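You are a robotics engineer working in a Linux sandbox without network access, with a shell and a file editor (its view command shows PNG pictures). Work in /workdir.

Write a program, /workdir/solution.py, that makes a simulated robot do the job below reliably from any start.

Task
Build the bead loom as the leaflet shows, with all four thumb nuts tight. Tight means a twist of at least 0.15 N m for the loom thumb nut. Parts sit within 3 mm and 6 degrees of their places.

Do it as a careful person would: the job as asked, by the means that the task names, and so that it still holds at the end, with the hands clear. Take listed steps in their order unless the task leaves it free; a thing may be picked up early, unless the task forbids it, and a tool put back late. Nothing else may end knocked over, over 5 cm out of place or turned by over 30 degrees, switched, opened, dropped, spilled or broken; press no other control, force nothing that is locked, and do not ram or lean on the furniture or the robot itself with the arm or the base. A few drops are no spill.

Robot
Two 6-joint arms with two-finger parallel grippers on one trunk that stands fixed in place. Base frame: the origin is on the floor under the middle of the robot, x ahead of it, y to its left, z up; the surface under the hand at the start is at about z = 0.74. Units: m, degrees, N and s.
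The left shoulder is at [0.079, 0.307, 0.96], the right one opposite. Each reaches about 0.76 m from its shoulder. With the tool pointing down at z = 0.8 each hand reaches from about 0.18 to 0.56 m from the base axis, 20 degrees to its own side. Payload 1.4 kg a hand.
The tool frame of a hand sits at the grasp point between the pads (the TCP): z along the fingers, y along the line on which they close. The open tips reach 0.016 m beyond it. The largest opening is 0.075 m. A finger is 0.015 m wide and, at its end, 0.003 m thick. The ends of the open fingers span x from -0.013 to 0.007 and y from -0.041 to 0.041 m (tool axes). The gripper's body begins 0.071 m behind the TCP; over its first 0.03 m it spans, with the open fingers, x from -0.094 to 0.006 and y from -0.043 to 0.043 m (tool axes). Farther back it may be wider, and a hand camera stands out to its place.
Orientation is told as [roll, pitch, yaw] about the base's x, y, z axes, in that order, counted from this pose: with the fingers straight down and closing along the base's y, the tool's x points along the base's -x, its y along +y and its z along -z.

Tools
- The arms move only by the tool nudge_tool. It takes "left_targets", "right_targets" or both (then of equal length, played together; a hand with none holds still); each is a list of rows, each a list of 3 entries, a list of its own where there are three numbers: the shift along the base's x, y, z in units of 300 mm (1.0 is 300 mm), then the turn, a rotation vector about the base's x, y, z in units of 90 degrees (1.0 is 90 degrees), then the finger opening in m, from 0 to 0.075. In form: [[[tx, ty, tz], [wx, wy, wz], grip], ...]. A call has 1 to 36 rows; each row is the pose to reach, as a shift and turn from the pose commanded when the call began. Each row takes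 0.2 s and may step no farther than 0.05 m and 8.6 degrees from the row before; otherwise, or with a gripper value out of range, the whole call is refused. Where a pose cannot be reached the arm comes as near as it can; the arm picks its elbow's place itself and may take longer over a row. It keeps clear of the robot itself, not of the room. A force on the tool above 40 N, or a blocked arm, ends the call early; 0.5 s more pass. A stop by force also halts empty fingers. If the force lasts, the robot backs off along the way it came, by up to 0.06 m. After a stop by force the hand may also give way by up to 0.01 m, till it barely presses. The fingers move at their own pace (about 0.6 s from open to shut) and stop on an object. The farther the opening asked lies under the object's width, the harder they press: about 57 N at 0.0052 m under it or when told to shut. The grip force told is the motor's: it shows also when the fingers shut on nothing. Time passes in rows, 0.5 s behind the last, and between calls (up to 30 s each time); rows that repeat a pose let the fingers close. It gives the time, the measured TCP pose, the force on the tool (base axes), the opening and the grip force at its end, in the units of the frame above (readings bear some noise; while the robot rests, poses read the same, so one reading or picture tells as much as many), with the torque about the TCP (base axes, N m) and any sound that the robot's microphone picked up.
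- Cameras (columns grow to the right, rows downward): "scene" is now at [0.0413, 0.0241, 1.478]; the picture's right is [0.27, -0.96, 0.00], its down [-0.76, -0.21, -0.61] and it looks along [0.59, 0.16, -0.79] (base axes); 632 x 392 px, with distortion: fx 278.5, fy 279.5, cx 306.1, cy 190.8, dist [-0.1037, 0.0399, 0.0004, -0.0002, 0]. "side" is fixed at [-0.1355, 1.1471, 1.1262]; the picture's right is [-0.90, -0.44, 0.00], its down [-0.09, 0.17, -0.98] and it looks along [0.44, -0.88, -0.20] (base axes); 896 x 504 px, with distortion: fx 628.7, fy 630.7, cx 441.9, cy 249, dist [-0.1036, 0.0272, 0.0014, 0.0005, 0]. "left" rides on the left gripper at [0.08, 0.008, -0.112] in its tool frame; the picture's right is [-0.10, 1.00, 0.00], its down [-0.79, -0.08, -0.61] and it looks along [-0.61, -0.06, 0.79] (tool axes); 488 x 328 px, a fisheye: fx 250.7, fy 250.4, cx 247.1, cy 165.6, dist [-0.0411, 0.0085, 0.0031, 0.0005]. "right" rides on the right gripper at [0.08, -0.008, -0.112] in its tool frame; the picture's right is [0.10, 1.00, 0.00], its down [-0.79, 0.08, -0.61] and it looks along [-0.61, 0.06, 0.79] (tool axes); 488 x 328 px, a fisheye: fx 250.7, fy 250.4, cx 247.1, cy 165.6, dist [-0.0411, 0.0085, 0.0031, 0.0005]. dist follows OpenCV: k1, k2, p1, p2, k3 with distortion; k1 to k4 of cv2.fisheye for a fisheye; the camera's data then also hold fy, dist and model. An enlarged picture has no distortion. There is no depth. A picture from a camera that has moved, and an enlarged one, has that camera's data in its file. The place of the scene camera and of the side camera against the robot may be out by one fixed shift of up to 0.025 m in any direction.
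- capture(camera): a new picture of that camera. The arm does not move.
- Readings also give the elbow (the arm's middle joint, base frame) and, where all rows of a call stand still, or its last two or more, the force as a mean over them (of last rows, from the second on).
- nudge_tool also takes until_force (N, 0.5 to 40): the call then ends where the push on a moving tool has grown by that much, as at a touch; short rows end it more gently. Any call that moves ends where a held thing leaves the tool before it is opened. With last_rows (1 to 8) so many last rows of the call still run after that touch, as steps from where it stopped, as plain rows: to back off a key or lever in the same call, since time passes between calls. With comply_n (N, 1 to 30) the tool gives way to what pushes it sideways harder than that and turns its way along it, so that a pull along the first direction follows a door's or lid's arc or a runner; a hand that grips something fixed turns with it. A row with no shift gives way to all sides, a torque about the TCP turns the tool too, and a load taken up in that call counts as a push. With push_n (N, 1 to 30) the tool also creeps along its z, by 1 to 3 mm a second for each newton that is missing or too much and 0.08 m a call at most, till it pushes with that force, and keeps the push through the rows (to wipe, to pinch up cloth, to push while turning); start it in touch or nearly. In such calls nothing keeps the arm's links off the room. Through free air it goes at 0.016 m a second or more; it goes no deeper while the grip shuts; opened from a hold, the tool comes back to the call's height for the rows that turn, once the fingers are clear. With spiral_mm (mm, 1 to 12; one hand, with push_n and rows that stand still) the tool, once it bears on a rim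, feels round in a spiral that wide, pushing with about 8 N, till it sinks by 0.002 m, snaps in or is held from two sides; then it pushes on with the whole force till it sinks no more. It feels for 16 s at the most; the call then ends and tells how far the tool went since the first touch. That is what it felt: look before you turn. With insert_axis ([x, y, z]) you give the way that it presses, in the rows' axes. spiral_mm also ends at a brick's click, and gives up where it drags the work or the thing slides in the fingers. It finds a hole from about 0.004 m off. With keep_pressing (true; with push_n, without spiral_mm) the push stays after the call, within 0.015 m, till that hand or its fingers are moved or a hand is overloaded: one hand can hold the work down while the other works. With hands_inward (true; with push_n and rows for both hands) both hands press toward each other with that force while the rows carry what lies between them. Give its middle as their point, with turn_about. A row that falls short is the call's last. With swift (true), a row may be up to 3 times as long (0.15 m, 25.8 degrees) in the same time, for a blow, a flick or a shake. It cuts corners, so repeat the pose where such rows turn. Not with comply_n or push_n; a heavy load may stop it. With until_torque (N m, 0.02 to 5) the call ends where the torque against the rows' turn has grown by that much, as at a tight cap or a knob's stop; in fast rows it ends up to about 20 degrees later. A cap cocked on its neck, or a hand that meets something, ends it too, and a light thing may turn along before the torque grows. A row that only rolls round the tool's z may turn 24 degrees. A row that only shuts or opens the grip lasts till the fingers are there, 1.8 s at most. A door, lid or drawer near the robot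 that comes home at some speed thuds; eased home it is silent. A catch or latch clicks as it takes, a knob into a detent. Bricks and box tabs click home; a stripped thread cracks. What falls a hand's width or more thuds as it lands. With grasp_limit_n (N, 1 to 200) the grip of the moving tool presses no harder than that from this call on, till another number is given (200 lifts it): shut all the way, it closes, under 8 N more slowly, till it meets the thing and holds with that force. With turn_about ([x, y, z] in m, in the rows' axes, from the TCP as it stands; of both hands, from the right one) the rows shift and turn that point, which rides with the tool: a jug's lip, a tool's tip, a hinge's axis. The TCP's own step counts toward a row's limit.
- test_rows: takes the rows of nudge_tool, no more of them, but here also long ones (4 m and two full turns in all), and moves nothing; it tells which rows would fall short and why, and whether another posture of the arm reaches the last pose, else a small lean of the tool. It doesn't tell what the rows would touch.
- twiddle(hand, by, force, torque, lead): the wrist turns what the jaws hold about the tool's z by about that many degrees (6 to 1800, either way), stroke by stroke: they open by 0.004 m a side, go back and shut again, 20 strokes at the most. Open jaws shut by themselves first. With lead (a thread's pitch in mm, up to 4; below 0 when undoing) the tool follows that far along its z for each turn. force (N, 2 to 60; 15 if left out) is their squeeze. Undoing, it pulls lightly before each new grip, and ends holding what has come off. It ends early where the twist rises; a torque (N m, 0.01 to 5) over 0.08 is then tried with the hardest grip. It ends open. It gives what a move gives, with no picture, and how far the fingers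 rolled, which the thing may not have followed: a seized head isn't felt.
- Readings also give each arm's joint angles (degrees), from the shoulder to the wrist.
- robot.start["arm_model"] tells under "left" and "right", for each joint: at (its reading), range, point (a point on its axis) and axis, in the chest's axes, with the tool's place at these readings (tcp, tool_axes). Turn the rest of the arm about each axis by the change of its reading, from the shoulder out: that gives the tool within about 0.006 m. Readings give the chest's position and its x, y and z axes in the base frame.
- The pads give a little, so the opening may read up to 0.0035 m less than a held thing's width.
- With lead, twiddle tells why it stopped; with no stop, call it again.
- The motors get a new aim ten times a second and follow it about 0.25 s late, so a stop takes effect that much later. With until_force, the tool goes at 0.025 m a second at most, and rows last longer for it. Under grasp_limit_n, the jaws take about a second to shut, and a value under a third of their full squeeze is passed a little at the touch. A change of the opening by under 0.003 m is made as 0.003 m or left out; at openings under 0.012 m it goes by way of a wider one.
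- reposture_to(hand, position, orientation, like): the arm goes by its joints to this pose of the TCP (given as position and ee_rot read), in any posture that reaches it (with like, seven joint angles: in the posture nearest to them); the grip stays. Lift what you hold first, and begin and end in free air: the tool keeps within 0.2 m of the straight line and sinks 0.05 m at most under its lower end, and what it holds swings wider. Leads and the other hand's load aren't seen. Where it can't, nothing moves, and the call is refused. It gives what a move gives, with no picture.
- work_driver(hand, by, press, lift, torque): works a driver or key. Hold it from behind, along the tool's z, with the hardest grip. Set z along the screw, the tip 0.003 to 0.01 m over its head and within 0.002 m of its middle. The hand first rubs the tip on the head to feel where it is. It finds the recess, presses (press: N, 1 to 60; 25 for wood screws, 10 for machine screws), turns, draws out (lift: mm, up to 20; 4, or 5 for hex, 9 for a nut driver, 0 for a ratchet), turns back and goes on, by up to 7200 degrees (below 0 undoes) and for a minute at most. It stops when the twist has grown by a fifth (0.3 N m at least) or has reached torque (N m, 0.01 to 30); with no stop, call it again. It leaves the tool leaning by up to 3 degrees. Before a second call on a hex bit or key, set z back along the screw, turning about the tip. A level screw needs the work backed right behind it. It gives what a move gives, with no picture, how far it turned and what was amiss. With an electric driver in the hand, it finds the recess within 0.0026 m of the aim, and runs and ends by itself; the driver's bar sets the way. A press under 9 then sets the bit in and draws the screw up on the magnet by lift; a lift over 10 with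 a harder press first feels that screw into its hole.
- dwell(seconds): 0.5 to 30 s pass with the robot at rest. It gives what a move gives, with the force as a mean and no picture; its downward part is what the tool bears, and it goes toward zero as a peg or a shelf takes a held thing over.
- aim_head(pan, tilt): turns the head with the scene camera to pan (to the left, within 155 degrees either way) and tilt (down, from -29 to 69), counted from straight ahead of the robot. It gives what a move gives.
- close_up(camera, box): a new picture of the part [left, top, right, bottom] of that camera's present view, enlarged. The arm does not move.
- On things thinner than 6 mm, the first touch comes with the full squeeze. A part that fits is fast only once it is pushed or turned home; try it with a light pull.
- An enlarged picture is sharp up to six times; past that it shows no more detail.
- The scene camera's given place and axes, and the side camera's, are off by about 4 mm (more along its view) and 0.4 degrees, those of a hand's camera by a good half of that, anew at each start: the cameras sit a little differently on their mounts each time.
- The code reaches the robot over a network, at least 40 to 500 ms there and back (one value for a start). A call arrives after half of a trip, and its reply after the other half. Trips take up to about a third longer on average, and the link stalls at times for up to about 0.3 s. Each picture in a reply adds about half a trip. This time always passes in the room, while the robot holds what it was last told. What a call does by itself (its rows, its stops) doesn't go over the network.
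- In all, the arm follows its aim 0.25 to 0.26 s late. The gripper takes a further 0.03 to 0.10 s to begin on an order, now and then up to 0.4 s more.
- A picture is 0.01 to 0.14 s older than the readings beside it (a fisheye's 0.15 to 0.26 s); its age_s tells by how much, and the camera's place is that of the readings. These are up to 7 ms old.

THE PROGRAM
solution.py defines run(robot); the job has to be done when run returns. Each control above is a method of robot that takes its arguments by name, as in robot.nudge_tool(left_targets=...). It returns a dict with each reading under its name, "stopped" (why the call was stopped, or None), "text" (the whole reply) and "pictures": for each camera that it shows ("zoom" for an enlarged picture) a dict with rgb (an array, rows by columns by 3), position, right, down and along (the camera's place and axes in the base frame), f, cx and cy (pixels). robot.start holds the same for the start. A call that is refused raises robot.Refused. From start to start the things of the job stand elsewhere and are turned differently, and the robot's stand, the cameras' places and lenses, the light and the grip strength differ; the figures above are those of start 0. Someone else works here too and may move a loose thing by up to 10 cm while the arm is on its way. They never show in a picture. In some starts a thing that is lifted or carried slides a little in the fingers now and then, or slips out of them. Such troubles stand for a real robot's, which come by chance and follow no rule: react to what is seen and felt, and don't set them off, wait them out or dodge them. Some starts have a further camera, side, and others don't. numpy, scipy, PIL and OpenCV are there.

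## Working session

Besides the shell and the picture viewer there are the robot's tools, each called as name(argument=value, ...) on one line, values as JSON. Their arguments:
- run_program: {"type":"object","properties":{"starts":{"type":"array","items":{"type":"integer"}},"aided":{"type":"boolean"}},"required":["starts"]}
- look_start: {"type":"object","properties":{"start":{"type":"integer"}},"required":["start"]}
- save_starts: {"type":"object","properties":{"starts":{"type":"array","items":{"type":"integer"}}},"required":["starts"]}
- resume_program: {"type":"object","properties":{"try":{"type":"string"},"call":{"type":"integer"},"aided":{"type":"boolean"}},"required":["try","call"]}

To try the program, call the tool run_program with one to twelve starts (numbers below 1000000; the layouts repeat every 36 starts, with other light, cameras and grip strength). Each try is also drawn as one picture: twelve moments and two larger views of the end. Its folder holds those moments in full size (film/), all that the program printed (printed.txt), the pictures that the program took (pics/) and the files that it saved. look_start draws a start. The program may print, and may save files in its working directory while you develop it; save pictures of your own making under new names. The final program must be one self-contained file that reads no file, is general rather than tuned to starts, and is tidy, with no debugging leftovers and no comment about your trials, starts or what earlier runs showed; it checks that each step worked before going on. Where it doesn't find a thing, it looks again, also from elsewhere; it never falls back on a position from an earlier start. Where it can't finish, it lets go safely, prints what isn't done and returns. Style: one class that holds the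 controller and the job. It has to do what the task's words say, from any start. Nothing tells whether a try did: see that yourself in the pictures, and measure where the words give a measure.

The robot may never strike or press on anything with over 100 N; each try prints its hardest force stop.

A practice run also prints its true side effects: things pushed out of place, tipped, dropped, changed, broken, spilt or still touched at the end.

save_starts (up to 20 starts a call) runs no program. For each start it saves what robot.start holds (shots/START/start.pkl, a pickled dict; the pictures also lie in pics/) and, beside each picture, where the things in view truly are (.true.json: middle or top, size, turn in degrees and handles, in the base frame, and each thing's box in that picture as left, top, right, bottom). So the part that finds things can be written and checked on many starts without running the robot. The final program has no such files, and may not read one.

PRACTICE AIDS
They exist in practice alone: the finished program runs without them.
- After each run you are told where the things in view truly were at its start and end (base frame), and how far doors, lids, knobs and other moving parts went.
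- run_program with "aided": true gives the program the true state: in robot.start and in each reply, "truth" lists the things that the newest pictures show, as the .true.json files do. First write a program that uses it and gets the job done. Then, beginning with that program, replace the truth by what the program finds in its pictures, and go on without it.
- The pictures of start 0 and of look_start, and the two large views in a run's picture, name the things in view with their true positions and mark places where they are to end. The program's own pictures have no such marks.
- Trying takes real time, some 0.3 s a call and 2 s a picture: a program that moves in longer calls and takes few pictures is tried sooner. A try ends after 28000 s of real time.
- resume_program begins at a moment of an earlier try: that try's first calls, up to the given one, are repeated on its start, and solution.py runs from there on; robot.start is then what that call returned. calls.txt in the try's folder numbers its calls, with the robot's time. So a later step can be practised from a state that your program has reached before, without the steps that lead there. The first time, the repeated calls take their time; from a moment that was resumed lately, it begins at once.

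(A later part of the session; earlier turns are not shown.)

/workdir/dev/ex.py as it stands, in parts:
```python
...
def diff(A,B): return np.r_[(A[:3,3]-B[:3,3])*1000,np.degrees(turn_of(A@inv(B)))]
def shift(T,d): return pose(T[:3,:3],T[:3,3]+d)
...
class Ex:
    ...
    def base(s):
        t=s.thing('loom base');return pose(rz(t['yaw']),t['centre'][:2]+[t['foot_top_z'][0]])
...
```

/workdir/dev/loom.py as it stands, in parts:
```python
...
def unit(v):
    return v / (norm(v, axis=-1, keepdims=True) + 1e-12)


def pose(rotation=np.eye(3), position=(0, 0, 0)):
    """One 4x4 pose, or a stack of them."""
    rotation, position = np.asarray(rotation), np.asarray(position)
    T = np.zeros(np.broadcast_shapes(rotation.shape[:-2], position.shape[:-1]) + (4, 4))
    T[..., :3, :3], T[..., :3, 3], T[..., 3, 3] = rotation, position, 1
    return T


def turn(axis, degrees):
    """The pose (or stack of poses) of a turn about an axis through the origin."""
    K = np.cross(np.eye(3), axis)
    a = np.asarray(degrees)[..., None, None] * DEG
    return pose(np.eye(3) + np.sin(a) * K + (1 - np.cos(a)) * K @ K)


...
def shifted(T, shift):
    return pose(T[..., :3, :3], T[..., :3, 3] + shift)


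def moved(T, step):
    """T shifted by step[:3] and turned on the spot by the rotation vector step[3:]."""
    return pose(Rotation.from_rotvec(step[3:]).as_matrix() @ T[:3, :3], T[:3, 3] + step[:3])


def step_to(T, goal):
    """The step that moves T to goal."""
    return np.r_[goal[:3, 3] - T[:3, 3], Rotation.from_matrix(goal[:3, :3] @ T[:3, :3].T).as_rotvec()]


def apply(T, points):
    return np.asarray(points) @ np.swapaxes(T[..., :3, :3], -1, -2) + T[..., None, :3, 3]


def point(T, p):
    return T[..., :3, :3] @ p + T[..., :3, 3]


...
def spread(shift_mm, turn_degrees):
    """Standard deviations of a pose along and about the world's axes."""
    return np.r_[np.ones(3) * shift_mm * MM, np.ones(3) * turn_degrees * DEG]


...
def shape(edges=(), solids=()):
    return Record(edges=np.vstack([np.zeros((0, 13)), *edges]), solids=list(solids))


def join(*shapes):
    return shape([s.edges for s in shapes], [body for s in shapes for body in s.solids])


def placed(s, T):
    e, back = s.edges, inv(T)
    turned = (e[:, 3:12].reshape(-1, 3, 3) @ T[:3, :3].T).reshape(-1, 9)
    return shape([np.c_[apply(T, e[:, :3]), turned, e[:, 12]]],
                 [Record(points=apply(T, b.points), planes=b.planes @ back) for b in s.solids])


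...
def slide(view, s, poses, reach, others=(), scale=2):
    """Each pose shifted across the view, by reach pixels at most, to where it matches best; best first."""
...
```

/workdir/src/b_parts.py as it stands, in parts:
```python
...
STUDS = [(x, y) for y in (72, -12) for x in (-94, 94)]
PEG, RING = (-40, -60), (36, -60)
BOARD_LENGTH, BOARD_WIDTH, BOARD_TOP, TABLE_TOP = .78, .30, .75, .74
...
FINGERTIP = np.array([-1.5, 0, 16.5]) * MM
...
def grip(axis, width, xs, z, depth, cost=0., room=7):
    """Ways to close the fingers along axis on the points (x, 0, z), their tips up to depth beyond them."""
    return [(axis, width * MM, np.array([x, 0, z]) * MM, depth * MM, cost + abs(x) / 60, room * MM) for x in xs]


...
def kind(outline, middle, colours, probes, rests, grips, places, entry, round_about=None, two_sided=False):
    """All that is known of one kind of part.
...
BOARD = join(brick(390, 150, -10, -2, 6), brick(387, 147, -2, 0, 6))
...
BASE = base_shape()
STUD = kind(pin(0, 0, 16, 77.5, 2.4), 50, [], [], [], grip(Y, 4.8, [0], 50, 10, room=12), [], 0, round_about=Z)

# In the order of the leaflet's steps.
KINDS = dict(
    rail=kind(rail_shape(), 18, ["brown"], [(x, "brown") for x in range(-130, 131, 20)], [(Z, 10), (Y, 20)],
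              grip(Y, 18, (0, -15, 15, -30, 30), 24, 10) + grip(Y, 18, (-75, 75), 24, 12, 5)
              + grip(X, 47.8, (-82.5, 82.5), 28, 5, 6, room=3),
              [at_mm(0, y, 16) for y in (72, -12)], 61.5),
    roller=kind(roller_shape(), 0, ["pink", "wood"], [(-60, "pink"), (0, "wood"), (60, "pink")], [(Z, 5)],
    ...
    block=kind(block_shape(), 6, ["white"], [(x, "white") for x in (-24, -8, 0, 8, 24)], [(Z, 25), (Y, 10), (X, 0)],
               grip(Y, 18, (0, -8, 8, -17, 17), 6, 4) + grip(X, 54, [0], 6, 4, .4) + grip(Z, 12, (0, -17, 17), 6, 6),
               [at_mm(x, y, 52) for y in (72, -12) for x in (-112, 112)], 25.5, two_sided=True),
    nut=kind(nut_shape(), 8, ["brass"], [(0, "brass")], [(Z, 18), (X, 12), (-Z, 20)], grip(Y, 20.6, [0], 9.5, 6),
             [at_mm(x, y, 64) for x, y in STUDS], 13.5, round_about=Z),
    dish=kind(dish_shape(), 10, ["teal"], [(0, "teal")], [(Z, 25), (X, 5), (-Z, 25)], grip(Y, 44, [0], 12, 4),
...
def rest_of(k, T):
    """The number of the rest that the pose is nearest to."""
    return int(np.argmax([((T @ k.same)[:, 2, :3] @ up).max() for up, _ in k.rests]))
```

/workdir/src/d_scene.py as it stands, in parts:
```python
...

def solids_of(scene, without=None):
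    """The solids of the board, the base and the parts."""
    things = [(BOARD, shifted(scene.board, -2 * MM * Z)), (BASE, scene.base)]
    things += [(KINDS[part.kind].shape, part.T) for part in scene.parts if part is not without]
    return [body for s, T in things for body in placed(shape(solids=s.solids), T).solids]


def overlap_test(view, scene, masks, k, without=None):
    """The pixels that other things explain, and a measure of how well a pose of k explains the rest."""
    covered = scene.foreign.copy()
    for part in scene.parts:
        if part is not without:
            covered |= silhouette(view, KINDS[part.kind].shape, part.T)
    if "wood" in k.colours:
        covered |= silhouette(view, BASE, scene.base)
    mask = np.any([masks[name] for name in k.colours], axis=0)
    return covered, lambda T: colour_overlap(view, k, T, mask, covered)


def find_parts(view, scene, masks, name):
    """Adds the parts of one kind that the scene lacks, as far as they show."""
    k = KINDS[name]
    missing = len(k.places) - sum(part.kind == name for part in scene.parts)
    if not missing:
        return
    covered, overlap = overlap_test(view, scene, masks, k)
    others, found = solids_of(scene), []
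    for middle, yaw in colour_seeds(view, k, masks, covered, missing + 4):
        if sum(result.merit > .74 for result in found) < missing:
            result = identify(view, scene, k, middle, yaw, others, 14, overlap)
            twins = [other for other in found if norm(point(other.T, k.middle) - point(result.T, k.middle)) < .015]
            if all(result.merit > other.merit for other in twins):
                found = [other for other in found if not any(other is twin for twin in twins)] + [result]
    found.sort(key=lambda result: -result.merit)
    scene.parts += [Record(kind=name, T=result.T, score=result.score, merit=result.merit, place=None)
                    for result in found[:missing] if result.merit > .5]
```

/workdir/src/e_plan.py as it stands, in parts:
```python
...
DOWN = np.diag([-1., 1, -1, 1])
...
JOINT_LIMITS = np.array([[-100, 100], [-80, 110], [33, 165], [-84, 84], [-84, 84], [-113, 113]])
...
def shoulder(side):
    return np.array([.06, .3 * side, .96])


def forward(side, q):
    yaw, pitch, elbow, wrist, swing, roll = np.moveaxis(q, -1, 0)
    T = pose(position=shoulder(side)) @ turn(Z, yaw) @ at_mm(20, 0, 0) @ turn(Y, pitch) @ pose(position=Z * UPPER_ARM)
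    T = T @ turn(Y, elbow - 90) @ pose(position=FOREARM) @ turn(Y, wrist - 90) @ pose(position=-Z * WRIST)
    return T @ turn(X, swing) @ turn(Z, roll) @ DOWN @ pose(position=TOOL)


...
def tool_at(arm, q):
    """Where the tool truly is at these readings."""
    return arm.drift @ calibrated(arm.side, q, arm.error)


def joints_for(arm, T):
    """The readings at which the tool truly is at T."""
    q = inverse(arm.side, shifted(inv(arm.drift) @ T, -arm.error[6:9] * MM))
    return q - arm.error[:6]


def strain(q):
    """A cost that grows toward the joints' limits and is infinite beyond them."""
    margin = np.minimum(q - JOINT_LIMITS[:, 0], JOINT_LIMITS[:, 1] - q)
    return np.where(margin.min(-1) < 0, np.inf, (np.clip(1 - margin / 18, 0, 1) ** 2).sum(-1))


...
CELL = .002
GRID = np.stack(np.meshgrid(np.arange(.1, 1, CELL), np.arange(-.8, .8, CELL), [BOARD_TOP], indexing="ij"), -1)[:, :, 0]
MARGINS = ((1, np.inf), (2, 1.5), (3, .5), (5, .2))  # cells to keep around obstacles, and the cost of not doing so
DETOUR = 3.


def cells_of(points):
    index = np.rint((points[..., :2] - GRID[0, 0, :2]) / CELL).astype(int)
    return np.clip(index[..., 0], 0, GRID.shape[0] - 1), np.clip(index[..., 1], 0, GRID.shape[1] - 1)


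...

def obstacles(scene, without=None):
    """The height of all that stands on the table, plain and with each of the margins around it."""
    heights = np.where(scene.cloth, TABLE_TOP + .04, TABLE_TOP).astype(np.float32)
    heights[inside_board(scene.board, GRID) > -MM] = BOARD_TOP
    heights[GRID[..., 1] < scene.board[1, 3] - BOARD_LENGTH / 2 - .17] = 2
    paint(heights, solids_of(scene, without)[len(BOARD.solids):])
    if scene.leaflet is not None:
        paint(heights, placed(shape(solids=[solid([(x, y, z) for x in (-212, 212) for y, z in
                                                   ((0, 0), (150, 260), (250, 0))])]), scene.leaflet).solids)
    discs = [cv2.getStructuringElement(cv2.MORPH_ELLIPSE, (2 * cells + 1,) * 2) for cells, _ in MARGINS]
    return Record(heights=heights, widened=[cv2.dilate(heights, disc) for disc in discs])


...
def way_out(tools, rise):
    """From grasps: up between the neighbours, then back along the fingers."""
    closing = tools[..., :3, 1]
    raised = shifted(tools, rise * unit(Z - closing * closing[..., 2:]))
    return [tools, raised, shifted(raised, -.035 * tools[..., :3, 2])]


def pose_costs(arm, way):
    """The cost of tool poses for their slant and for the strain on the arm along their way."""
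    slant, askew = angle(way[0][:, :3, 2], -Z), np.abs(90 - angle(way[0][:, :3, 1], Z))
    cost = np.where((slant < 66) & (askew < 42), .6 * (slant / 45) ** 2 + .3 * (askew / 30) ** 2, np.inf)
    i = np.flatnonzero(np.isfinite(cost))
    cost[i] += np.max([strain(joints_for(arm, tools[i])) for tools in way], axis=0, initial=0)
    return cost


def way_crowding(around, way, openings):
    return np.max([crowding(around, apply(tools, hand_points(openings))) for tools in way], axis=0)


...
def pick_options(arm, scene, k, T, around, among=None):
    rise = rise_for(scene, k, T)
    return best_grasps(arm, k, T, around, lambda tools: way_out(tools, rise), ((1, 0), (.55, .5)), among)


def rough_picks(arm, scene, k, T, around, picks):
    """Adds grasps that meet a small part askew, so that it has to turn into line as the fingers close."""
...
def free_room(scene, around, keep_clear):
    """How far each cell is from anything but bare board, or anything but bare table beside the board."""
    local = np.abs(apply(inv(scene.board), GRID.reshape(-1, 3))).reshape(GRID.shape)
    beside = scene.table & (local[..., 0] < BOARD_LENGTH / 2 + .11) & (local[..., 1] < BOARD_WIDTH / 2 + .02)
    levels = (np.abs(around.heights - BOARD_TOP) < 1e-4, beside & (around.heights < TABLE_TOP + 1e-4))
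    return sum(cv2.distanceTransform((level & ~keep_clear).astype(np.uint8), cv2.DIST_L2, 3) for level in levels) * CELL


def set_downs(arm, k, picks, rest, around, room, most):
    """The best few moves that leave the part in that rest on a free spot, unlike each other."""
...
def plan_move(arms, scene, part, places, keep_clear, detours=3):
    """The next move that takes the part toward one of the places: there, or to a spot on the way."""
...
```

```bash
cd /workdir; python3 - <<'E'
import re
# ---- parts: extra grips
s=open('src/b_parts.py').read()
s=s.replace('''grip(Y, 20.6, [0], 9.5, 6),
             [at_mm''','''
             grip(Y, 20.6, [0], 9.5, 6) + grip(Y, 20.6, [0], 7, 3, .6), [at_mm''').replace("(-Z, 20)], \n","(-Z, 20)],\n")
s=s.replace("grip(Y, 18, (0, -8, 8, -17, 17), 6, 4) + grip(X, 54, [0], 6, 4, .4) + grip(Z, 12, (0, -17, 17), 6, 6),",
"grip(Y, 18, (0, -8, 8, -17, 17), 6, 4) + grip(X, 54, [0], 6, 4, .4) + grip(X, 54, [0], 9, 2, 1.5)\n               + grip(Z, 12, (0, -17, 17), 6, 6),")
s=s.replace('''STUD = kind(pin(0, 0, 16, 77.5, 2.4), 50, [], [], [], grip(Y, 4.8, [0], 50, 10, room=12), [], 0, round_about=Z)
''','')
open('src/b_parts.py','w').write(s)

# ---- scene: first reading and later updates
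s=open('src/d_scene.py').read()
s=s.replace('''def solids_of(scene, without=None):
    """The solids of the board, the base and the parts."""
    things = [(BOARD, shifted(scene.board, -2 * MM * Z)), (BASE, scene.base)]
    things += [(KINDS[part.kind].shape, part.T) for part in scene.parts if part is not without]
    return [body for s, T in things for body in placed(shape(solids=s.solids), T).solids]
''','''def solids_of(scene, without=None):
    """The solids of the board, the base and the parts."""
    things = [(BOARD, shifted(scene.board, -2 * MM * Z)), (BASE, scene.base)]
    things += [(KINDS[part.kind].shape, part.T) for part in scene.parts if part is not without]
    return [body for s, T in things for body in placed(shape(solids=s.solids), T).solids]


def loom_shape(scene, without=None):
    """The base and the parts that sit on it, where they stand."""
    seated = [part for part in scene.parts if part.place is not None and part is not without]
    return join(placed(BASE, scene.base), *[placed(KINDS[part.kind].shape, part.T) for part in seated])


def scene_shape(scene, without=None):
    loose = [part for part in scene.parts if part.place is None and part is not without]
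    return join(placed(BOARD, scene.board), loom_shape(scene, without),
                *[placed(KINDS[part.kind].shape, part.T) for part in loose])


def move_loom(scene, base):
    for part in scene.parts:
        if part.place is not None:
            part.T = base @ inv(scene.base) @ part.T
    scene.base = base


def follow_loom(view, scene):
    """Finds the loom again, close to where it was or else farther off; tells whether it showed."""
    loom = placed(loom_shape(scene), inv(scene.base))
    doubt = spread((4, 4, .7), (.7, 1.5, 2))
    found = fit([view], loom, scene.base, doubt)
    if found.score < .35:
        matches = slide(view, loom, scene.base @ turn(Z, np.arange(-45, 45.1, 1.5)), 170, scale=3)
        found = max([found] + [fit([view], loom, T, doubt) for _, T in matches[:3]], key=lambda result: result.gain)
    if found.score > .25:
        move_loom(scene, found.T)
    return found.score > .25


def still_there(view, scene, part):
    """Whether a known part shows where it was last seen or put."""
    k = KINDS[part.kind]
    found = fit([view], k.shape, part.T, spread((1.5, 1.5, 1), 1.5), solids_of(scene, part), scatter=2)
    if part.place is not None:
        return found.score > .25
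    return found.score > max(.25, .8 * part.score) and norm(step_to(found.T, part.T)[:3]) < .003
''')
s=s.replace("Record(kind=name, T=result.T, score=result.score, merit=result.merit, place=None)","Record(kind=name, T=result.T, score=result.score, merit=result.merit, place=None, tight=False)")
open('src/d_scene.py','w').write(s)

s=open('src/e_plan.py').read()
s=s.replace('''    cost[i] += np.max([strain(joints_for(arm, tools[i])) for tools in way], axis=0, initial=0)
    return cost
''','''    cost[i] += np.max([strain(joints_for(arm, tools[i])) for tools in way], axis=0, initial=0)
    for T in arm.mishaps:
        apart = ((way[0][i, :3] - T[:3]) ** 2 / [.4, .4, .4, .03 ** 2]).sum((1, 2))
        cost[i] += 1.5 * np.exp(-apart)
    return cost
''')
s=s.replace('''    discs = [cv2.getStructuringElement(cv2.MORPH_ELLIPSE, (2 * cells + 1,) * 2) for cells, _ in MARGINS]
    return Record(heights=heights, widened=[cv2.dilate(heights, disc) for disc in discs])
''','''    return Record(heights=heights, widened=[widened(heights, cells) for cells, _ in MARGINS])
''')
s=s.replace('''def obstacles(scene''','''def widened(values, cells):
    return cv2.dilate(values, cv2.getStructuringElement(cv2.MORPH_ELLIPSE, (2 * cells + 1,) * 2))


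def obstacles(scene''')
s=s.rstrip()+'''


def footprint(s, poses, margin):
    """The cells within margin of the ground that a shape covers on a straight way through these poses."""
    cells = np.stack(cells_of(apply(np.array(poses), s.edges[:, :3]).reshape(-1, 3))[::-1], -1)
    mask = cv2.fillConvexPoly(np.zeros(GRID.shape[:2], np.uint8), cv2.convexHull(cells.astype(np.int32)), 1)
    return widened(mask, round(margin / CELL)) > 0


def loom_zone(base):
    """Where nothing should be set down: close to the loom or behind it."""
    return footprint(BASE, [base, shifted(base, .3 * X)], .025)


def farthest_reach(base):
    """How far the nearer arm has to reach for the hardest place, counted as for a nut."""
    places = apply(base, np.c_[STUDS + [PEG, RING], np.zeros(6)] * MM)
    out = np.min([norm((places - shoulder(side))[:, :2], axis=1) for side in (-1, 1)], axis=0)
    return max(out[:4].max(), out[4:].max() - .035)


def plan_base(scene):
    """Where the base has to go for all its places to be in reach, its way there, and the parts in that way."""
    rim = scene.board[0, 3] - BOARD_WIDTH / 2
    heading = turn(Z, 90 * np.sign(scene.base[1, 0]))
    loose = [(part, cells_of(apply(part.T, KINDS[part.kind].shape.edges[::3, :3])))
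             for part in scene.parts if part.place is None]
    options = []
    for x in np.arange(.435, .49, .01):
        for y in np.arange(-.06, .061, .01):
            goal = shifted(heading, [x, y, BOARD_TOP])
            if farthest_reach(goal) < .523:
                sweep = footprint(BASE, [scene.base, goal], .01) & ~footprint(BASE, [scene.base], .004)
                sweep |= footprint(BASE, [goal], .014)
                in_way = [part for part, cells in loose if sweep[cells].any()]
                overhang = max(rim - apply(goal, np.c_[STUDS, np.zeros(4)] * MM)[:, 0].min(), rim + .04 - x, 0)
                cost = (max(farthest_reach(goal) - .49, 0) / .02) ** 2 + (overhang / .01) ** 2
                cost += sum(1 + 25 * KINDS[part.kind].size for part in in_way) + 3 * norm(step_to(scene.base, goal)[:3])
                options.append(Record(goal=goal, sweep=sweep, in_way=in_way, cost=cost))
    return min(options, key=lambda option: option.cost)


def plan_aside(arms, scene, part, shift):
    """The move that takes a part out of the base's way, to a spot from which it can go on later."""
    k, around = KINDS[part.kind], obstacles(scene, part)
    keep_clear = widened(shift.sweep.astype(np.uint8), 5).astype(bool) | loom_zone(shift.goal)
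    room, now = free_room(scene, around, keep_clear), rest_of(k, part.T)
    moves = [Record(cost=np.inf)]
    for arm in arms:
        picks = pick_options(arm, scene, k, part.T, around)
        if picks.costs.min() > 3 and k.size < .03:
            rough_picks(arm, scene, k, part.T, around, picks)
        for rest in range(now + 1):
            for move in set_downs(arm, k, picks, k.rests[rest], around, room, 2):
                there = Record(**{**vars(part), "T": move.goal})
                later = Record(**{**vars(scene), "base": shift.goal, "parts": [p for p in scene.parts if p is not part]})
                onward = plan_move(arms, later, there, range(len(k.places)), keep_clear, 0).cost
                move.cost += min(onward, DETOUR + 4) + DETOUR * rest
                moves.append(move)
    return min(moves, key=lambda move: move.cost)


def over_stud(base, stud, height, depth, yaws, tilt):
    """Tool poses that close on a stud's axis at that height, with the tips depth beyond it (mm)."""
    centre = point(base, np.r_[stud, height] * MM)
    return shifted(turn(Z, yaws) @ turn(Y, -tilt) @ DOWN, centre) @ pose(position=Z * depth * MM - FINGERTIP)


def plan_handles(arms, scene, goal):
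    """For each arm, the grasp on one of the two nearer studs by which it carries the base."""
    def where(stud):
        return point(scene.base, np.r_[stud, 0] * MM)

    pair = min((STUDS[:2], STUDS[2:]), key=lambda studs: where(np.mean(studs, axis=0))[0])
    around, grasps = obstacles(scene), []
    square = np.arctan(-scene.base[0, 0] / scene.base[1, 0]) / DEG
    for arm in arms:
        stud = max(pair, key=lambda stud: arm.side * where(stud)[1])
        yaws = square - arm.side * np.arange(-10, 41, 10)
        tools = np.vstack([over_stud(scene.base, stud, height, depth, yaws, tilt)
                           for height, depth in ((50, 10), (68, 6), (74, 4)) for tilt in range(0, 61, 5)])
        way, later = way_out(tools, .03), way_out(goal @ inv(scene.base) @ tools, .03)
        costs = pose_costs(arm, way + later) + way_crowding(around, way[:1], STUD_OPENING) + 20 * tools[:, 2, 3]
        grasps.append(tools[costs.argmin()] if np.isfinite(costs.min()) else None)
    return grasps


def plan_strokes(arms, scene, nut):
    """The arm and the longest clockwise run of tool poses in which its fingers can turn the nut."""
    around, yaws = obstacles(scene, nut), np.arange(180, -181, -5)
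    options = []
    for arm in arms:
        for tilt in range(0, 41, 5):
            tools = over_stud(scene.base, STUDS[nut.place], 74.5 + tilt / 20, 6, yaws, tilt)
            costs = pose_costs(arm, way_out(tools, .015)[:2]) + way_crowding(around, [tools], NUT_OPENING)
            free = np.r_[False, np.isfinite(costs) & (joints_for(arm, tools)[:, 2] > 38), False]
            for first, last in np.flatnonzero(np.diff(free)).reshape(-1, 2):
                spare = max(0, last - first - 37) // 2
                run = np.s_[first + spare:last - spare]
                options.append((40 / len(tools[run]) * 4 + costs[run].mean(), arm, tools[run]))
    return min(options, key=lambda option: option[0], default=(0, None, ()))[1:]


def spaced(side, stops, shift=.042, degrees=7.2):
    """Rows of joint angles that lead through the stops in steps no longer than these."""
    rows = []
    for a, b in zip(stops, stops[1:]):
        T = forward(side, np.linspace(a, b, 13))
        turns = Rotation.from_matrix(T[1:, :3, :3] @ np.swapaxes(T[:-1, :3, :3], 1, 2)).magnitude() / DEG
        longest = max(norm(np.diff(T[:, :3, 3], axis=0), axis=1).max() / shift, turns.max() / degrees)
        rows += list(np.linspace(a, b, int(12 * longest) + 2)[1:])
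    return np.array(rows)


def straight(start, goal, shift):
    """Poses on the straight way to goal, at most that shift apart."""
    step = step_to(start, goal)
    n = int(max(norm(step[:3]) / shift, norm(step[3:]) / DEG / 6)) + 1
    return np.array([moved(start, step * (i + 1) / n) for i in range(n)])


def raised(arm, T, points, level, pull):
    """Joint angles that lift the points to that level, nearer to the shoulder by pull or as far as needed."""
    lift = level - apply(T, points)[:, 2].min()
    inward = unit((shoulder(arm.side) - T[:3, 3]) * [1, 1, 0])
    if lift <= 0:
        return joints_for(arm, T)
    q = joints_for(arm, shifted(T, Z * lift + np.outer(pull + np.arange(0, .2, .01), inward)))
    return np.clip(q[np.argmax(q[:, 2] > 38)], *JOINT_LIMITS.T)


def route(arm, around, q, goal, points):
    """Stops on a way to the goal on which the points, given in the tool's frame, stay well above everything."""
    options = []
    for pull in (0, .05, .1):
        for level in np.arange(.85, 1, .03):
            stops = [q, *[raised(arm, T, points, level, pull) for T in (tool_at(arm, q), goal)], joints_for(arm, goal)]
            way = apply(tool_at(arm, np.vstack([q, spaced(arm.side, stops, .01, 3)])), points)
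            gaps = (way[..., 2] - around.widened[-1][cells_of(way)]).min(1)
            wanted = np.min([gaps[end] - .002 + .4 * norm(way - way[end], axis=-1).min(1) for end in (0, -1)], axis=0)
            options.append(((np.minimum(wanted, .02) - gaps).max(), stops))
            if options[-1][0] <= 0:
                return stops
    return min(options, key=lambda option: option[0])[1]


'''
s=s.replace("DETOUR = 3.\n","DETOUR = 3.\nSTUD_OPENING, NUT_OPENING = .03, .032\n")
open('src/e_plan.py','w').write(s)
E
grep -n "STUD\b" src/*.py | head; sed -n '/nut=kind/,/dish=kind/p' src/b_parts.py
```

```text
    nut=kind(nut_shape(), 8, ["brass"], [(0, "brass")], [(Z, 18), (X, 12), (-Z, 20)],
             grip(Y, 20.6, [0], 9.5, 6) + grip(Y, 20.6, [0], 7, 3, .6), [at_mm(x, y, 64) for x, y in STUDS], 13.5, round_about=Z),
    dish=kind(dish_shape(), 10, ["teal"], [(0, "teal")], [(Z, 25), (X, 5), (-Z, 25)], grip(Y, 44, [0], 12, 4),
```

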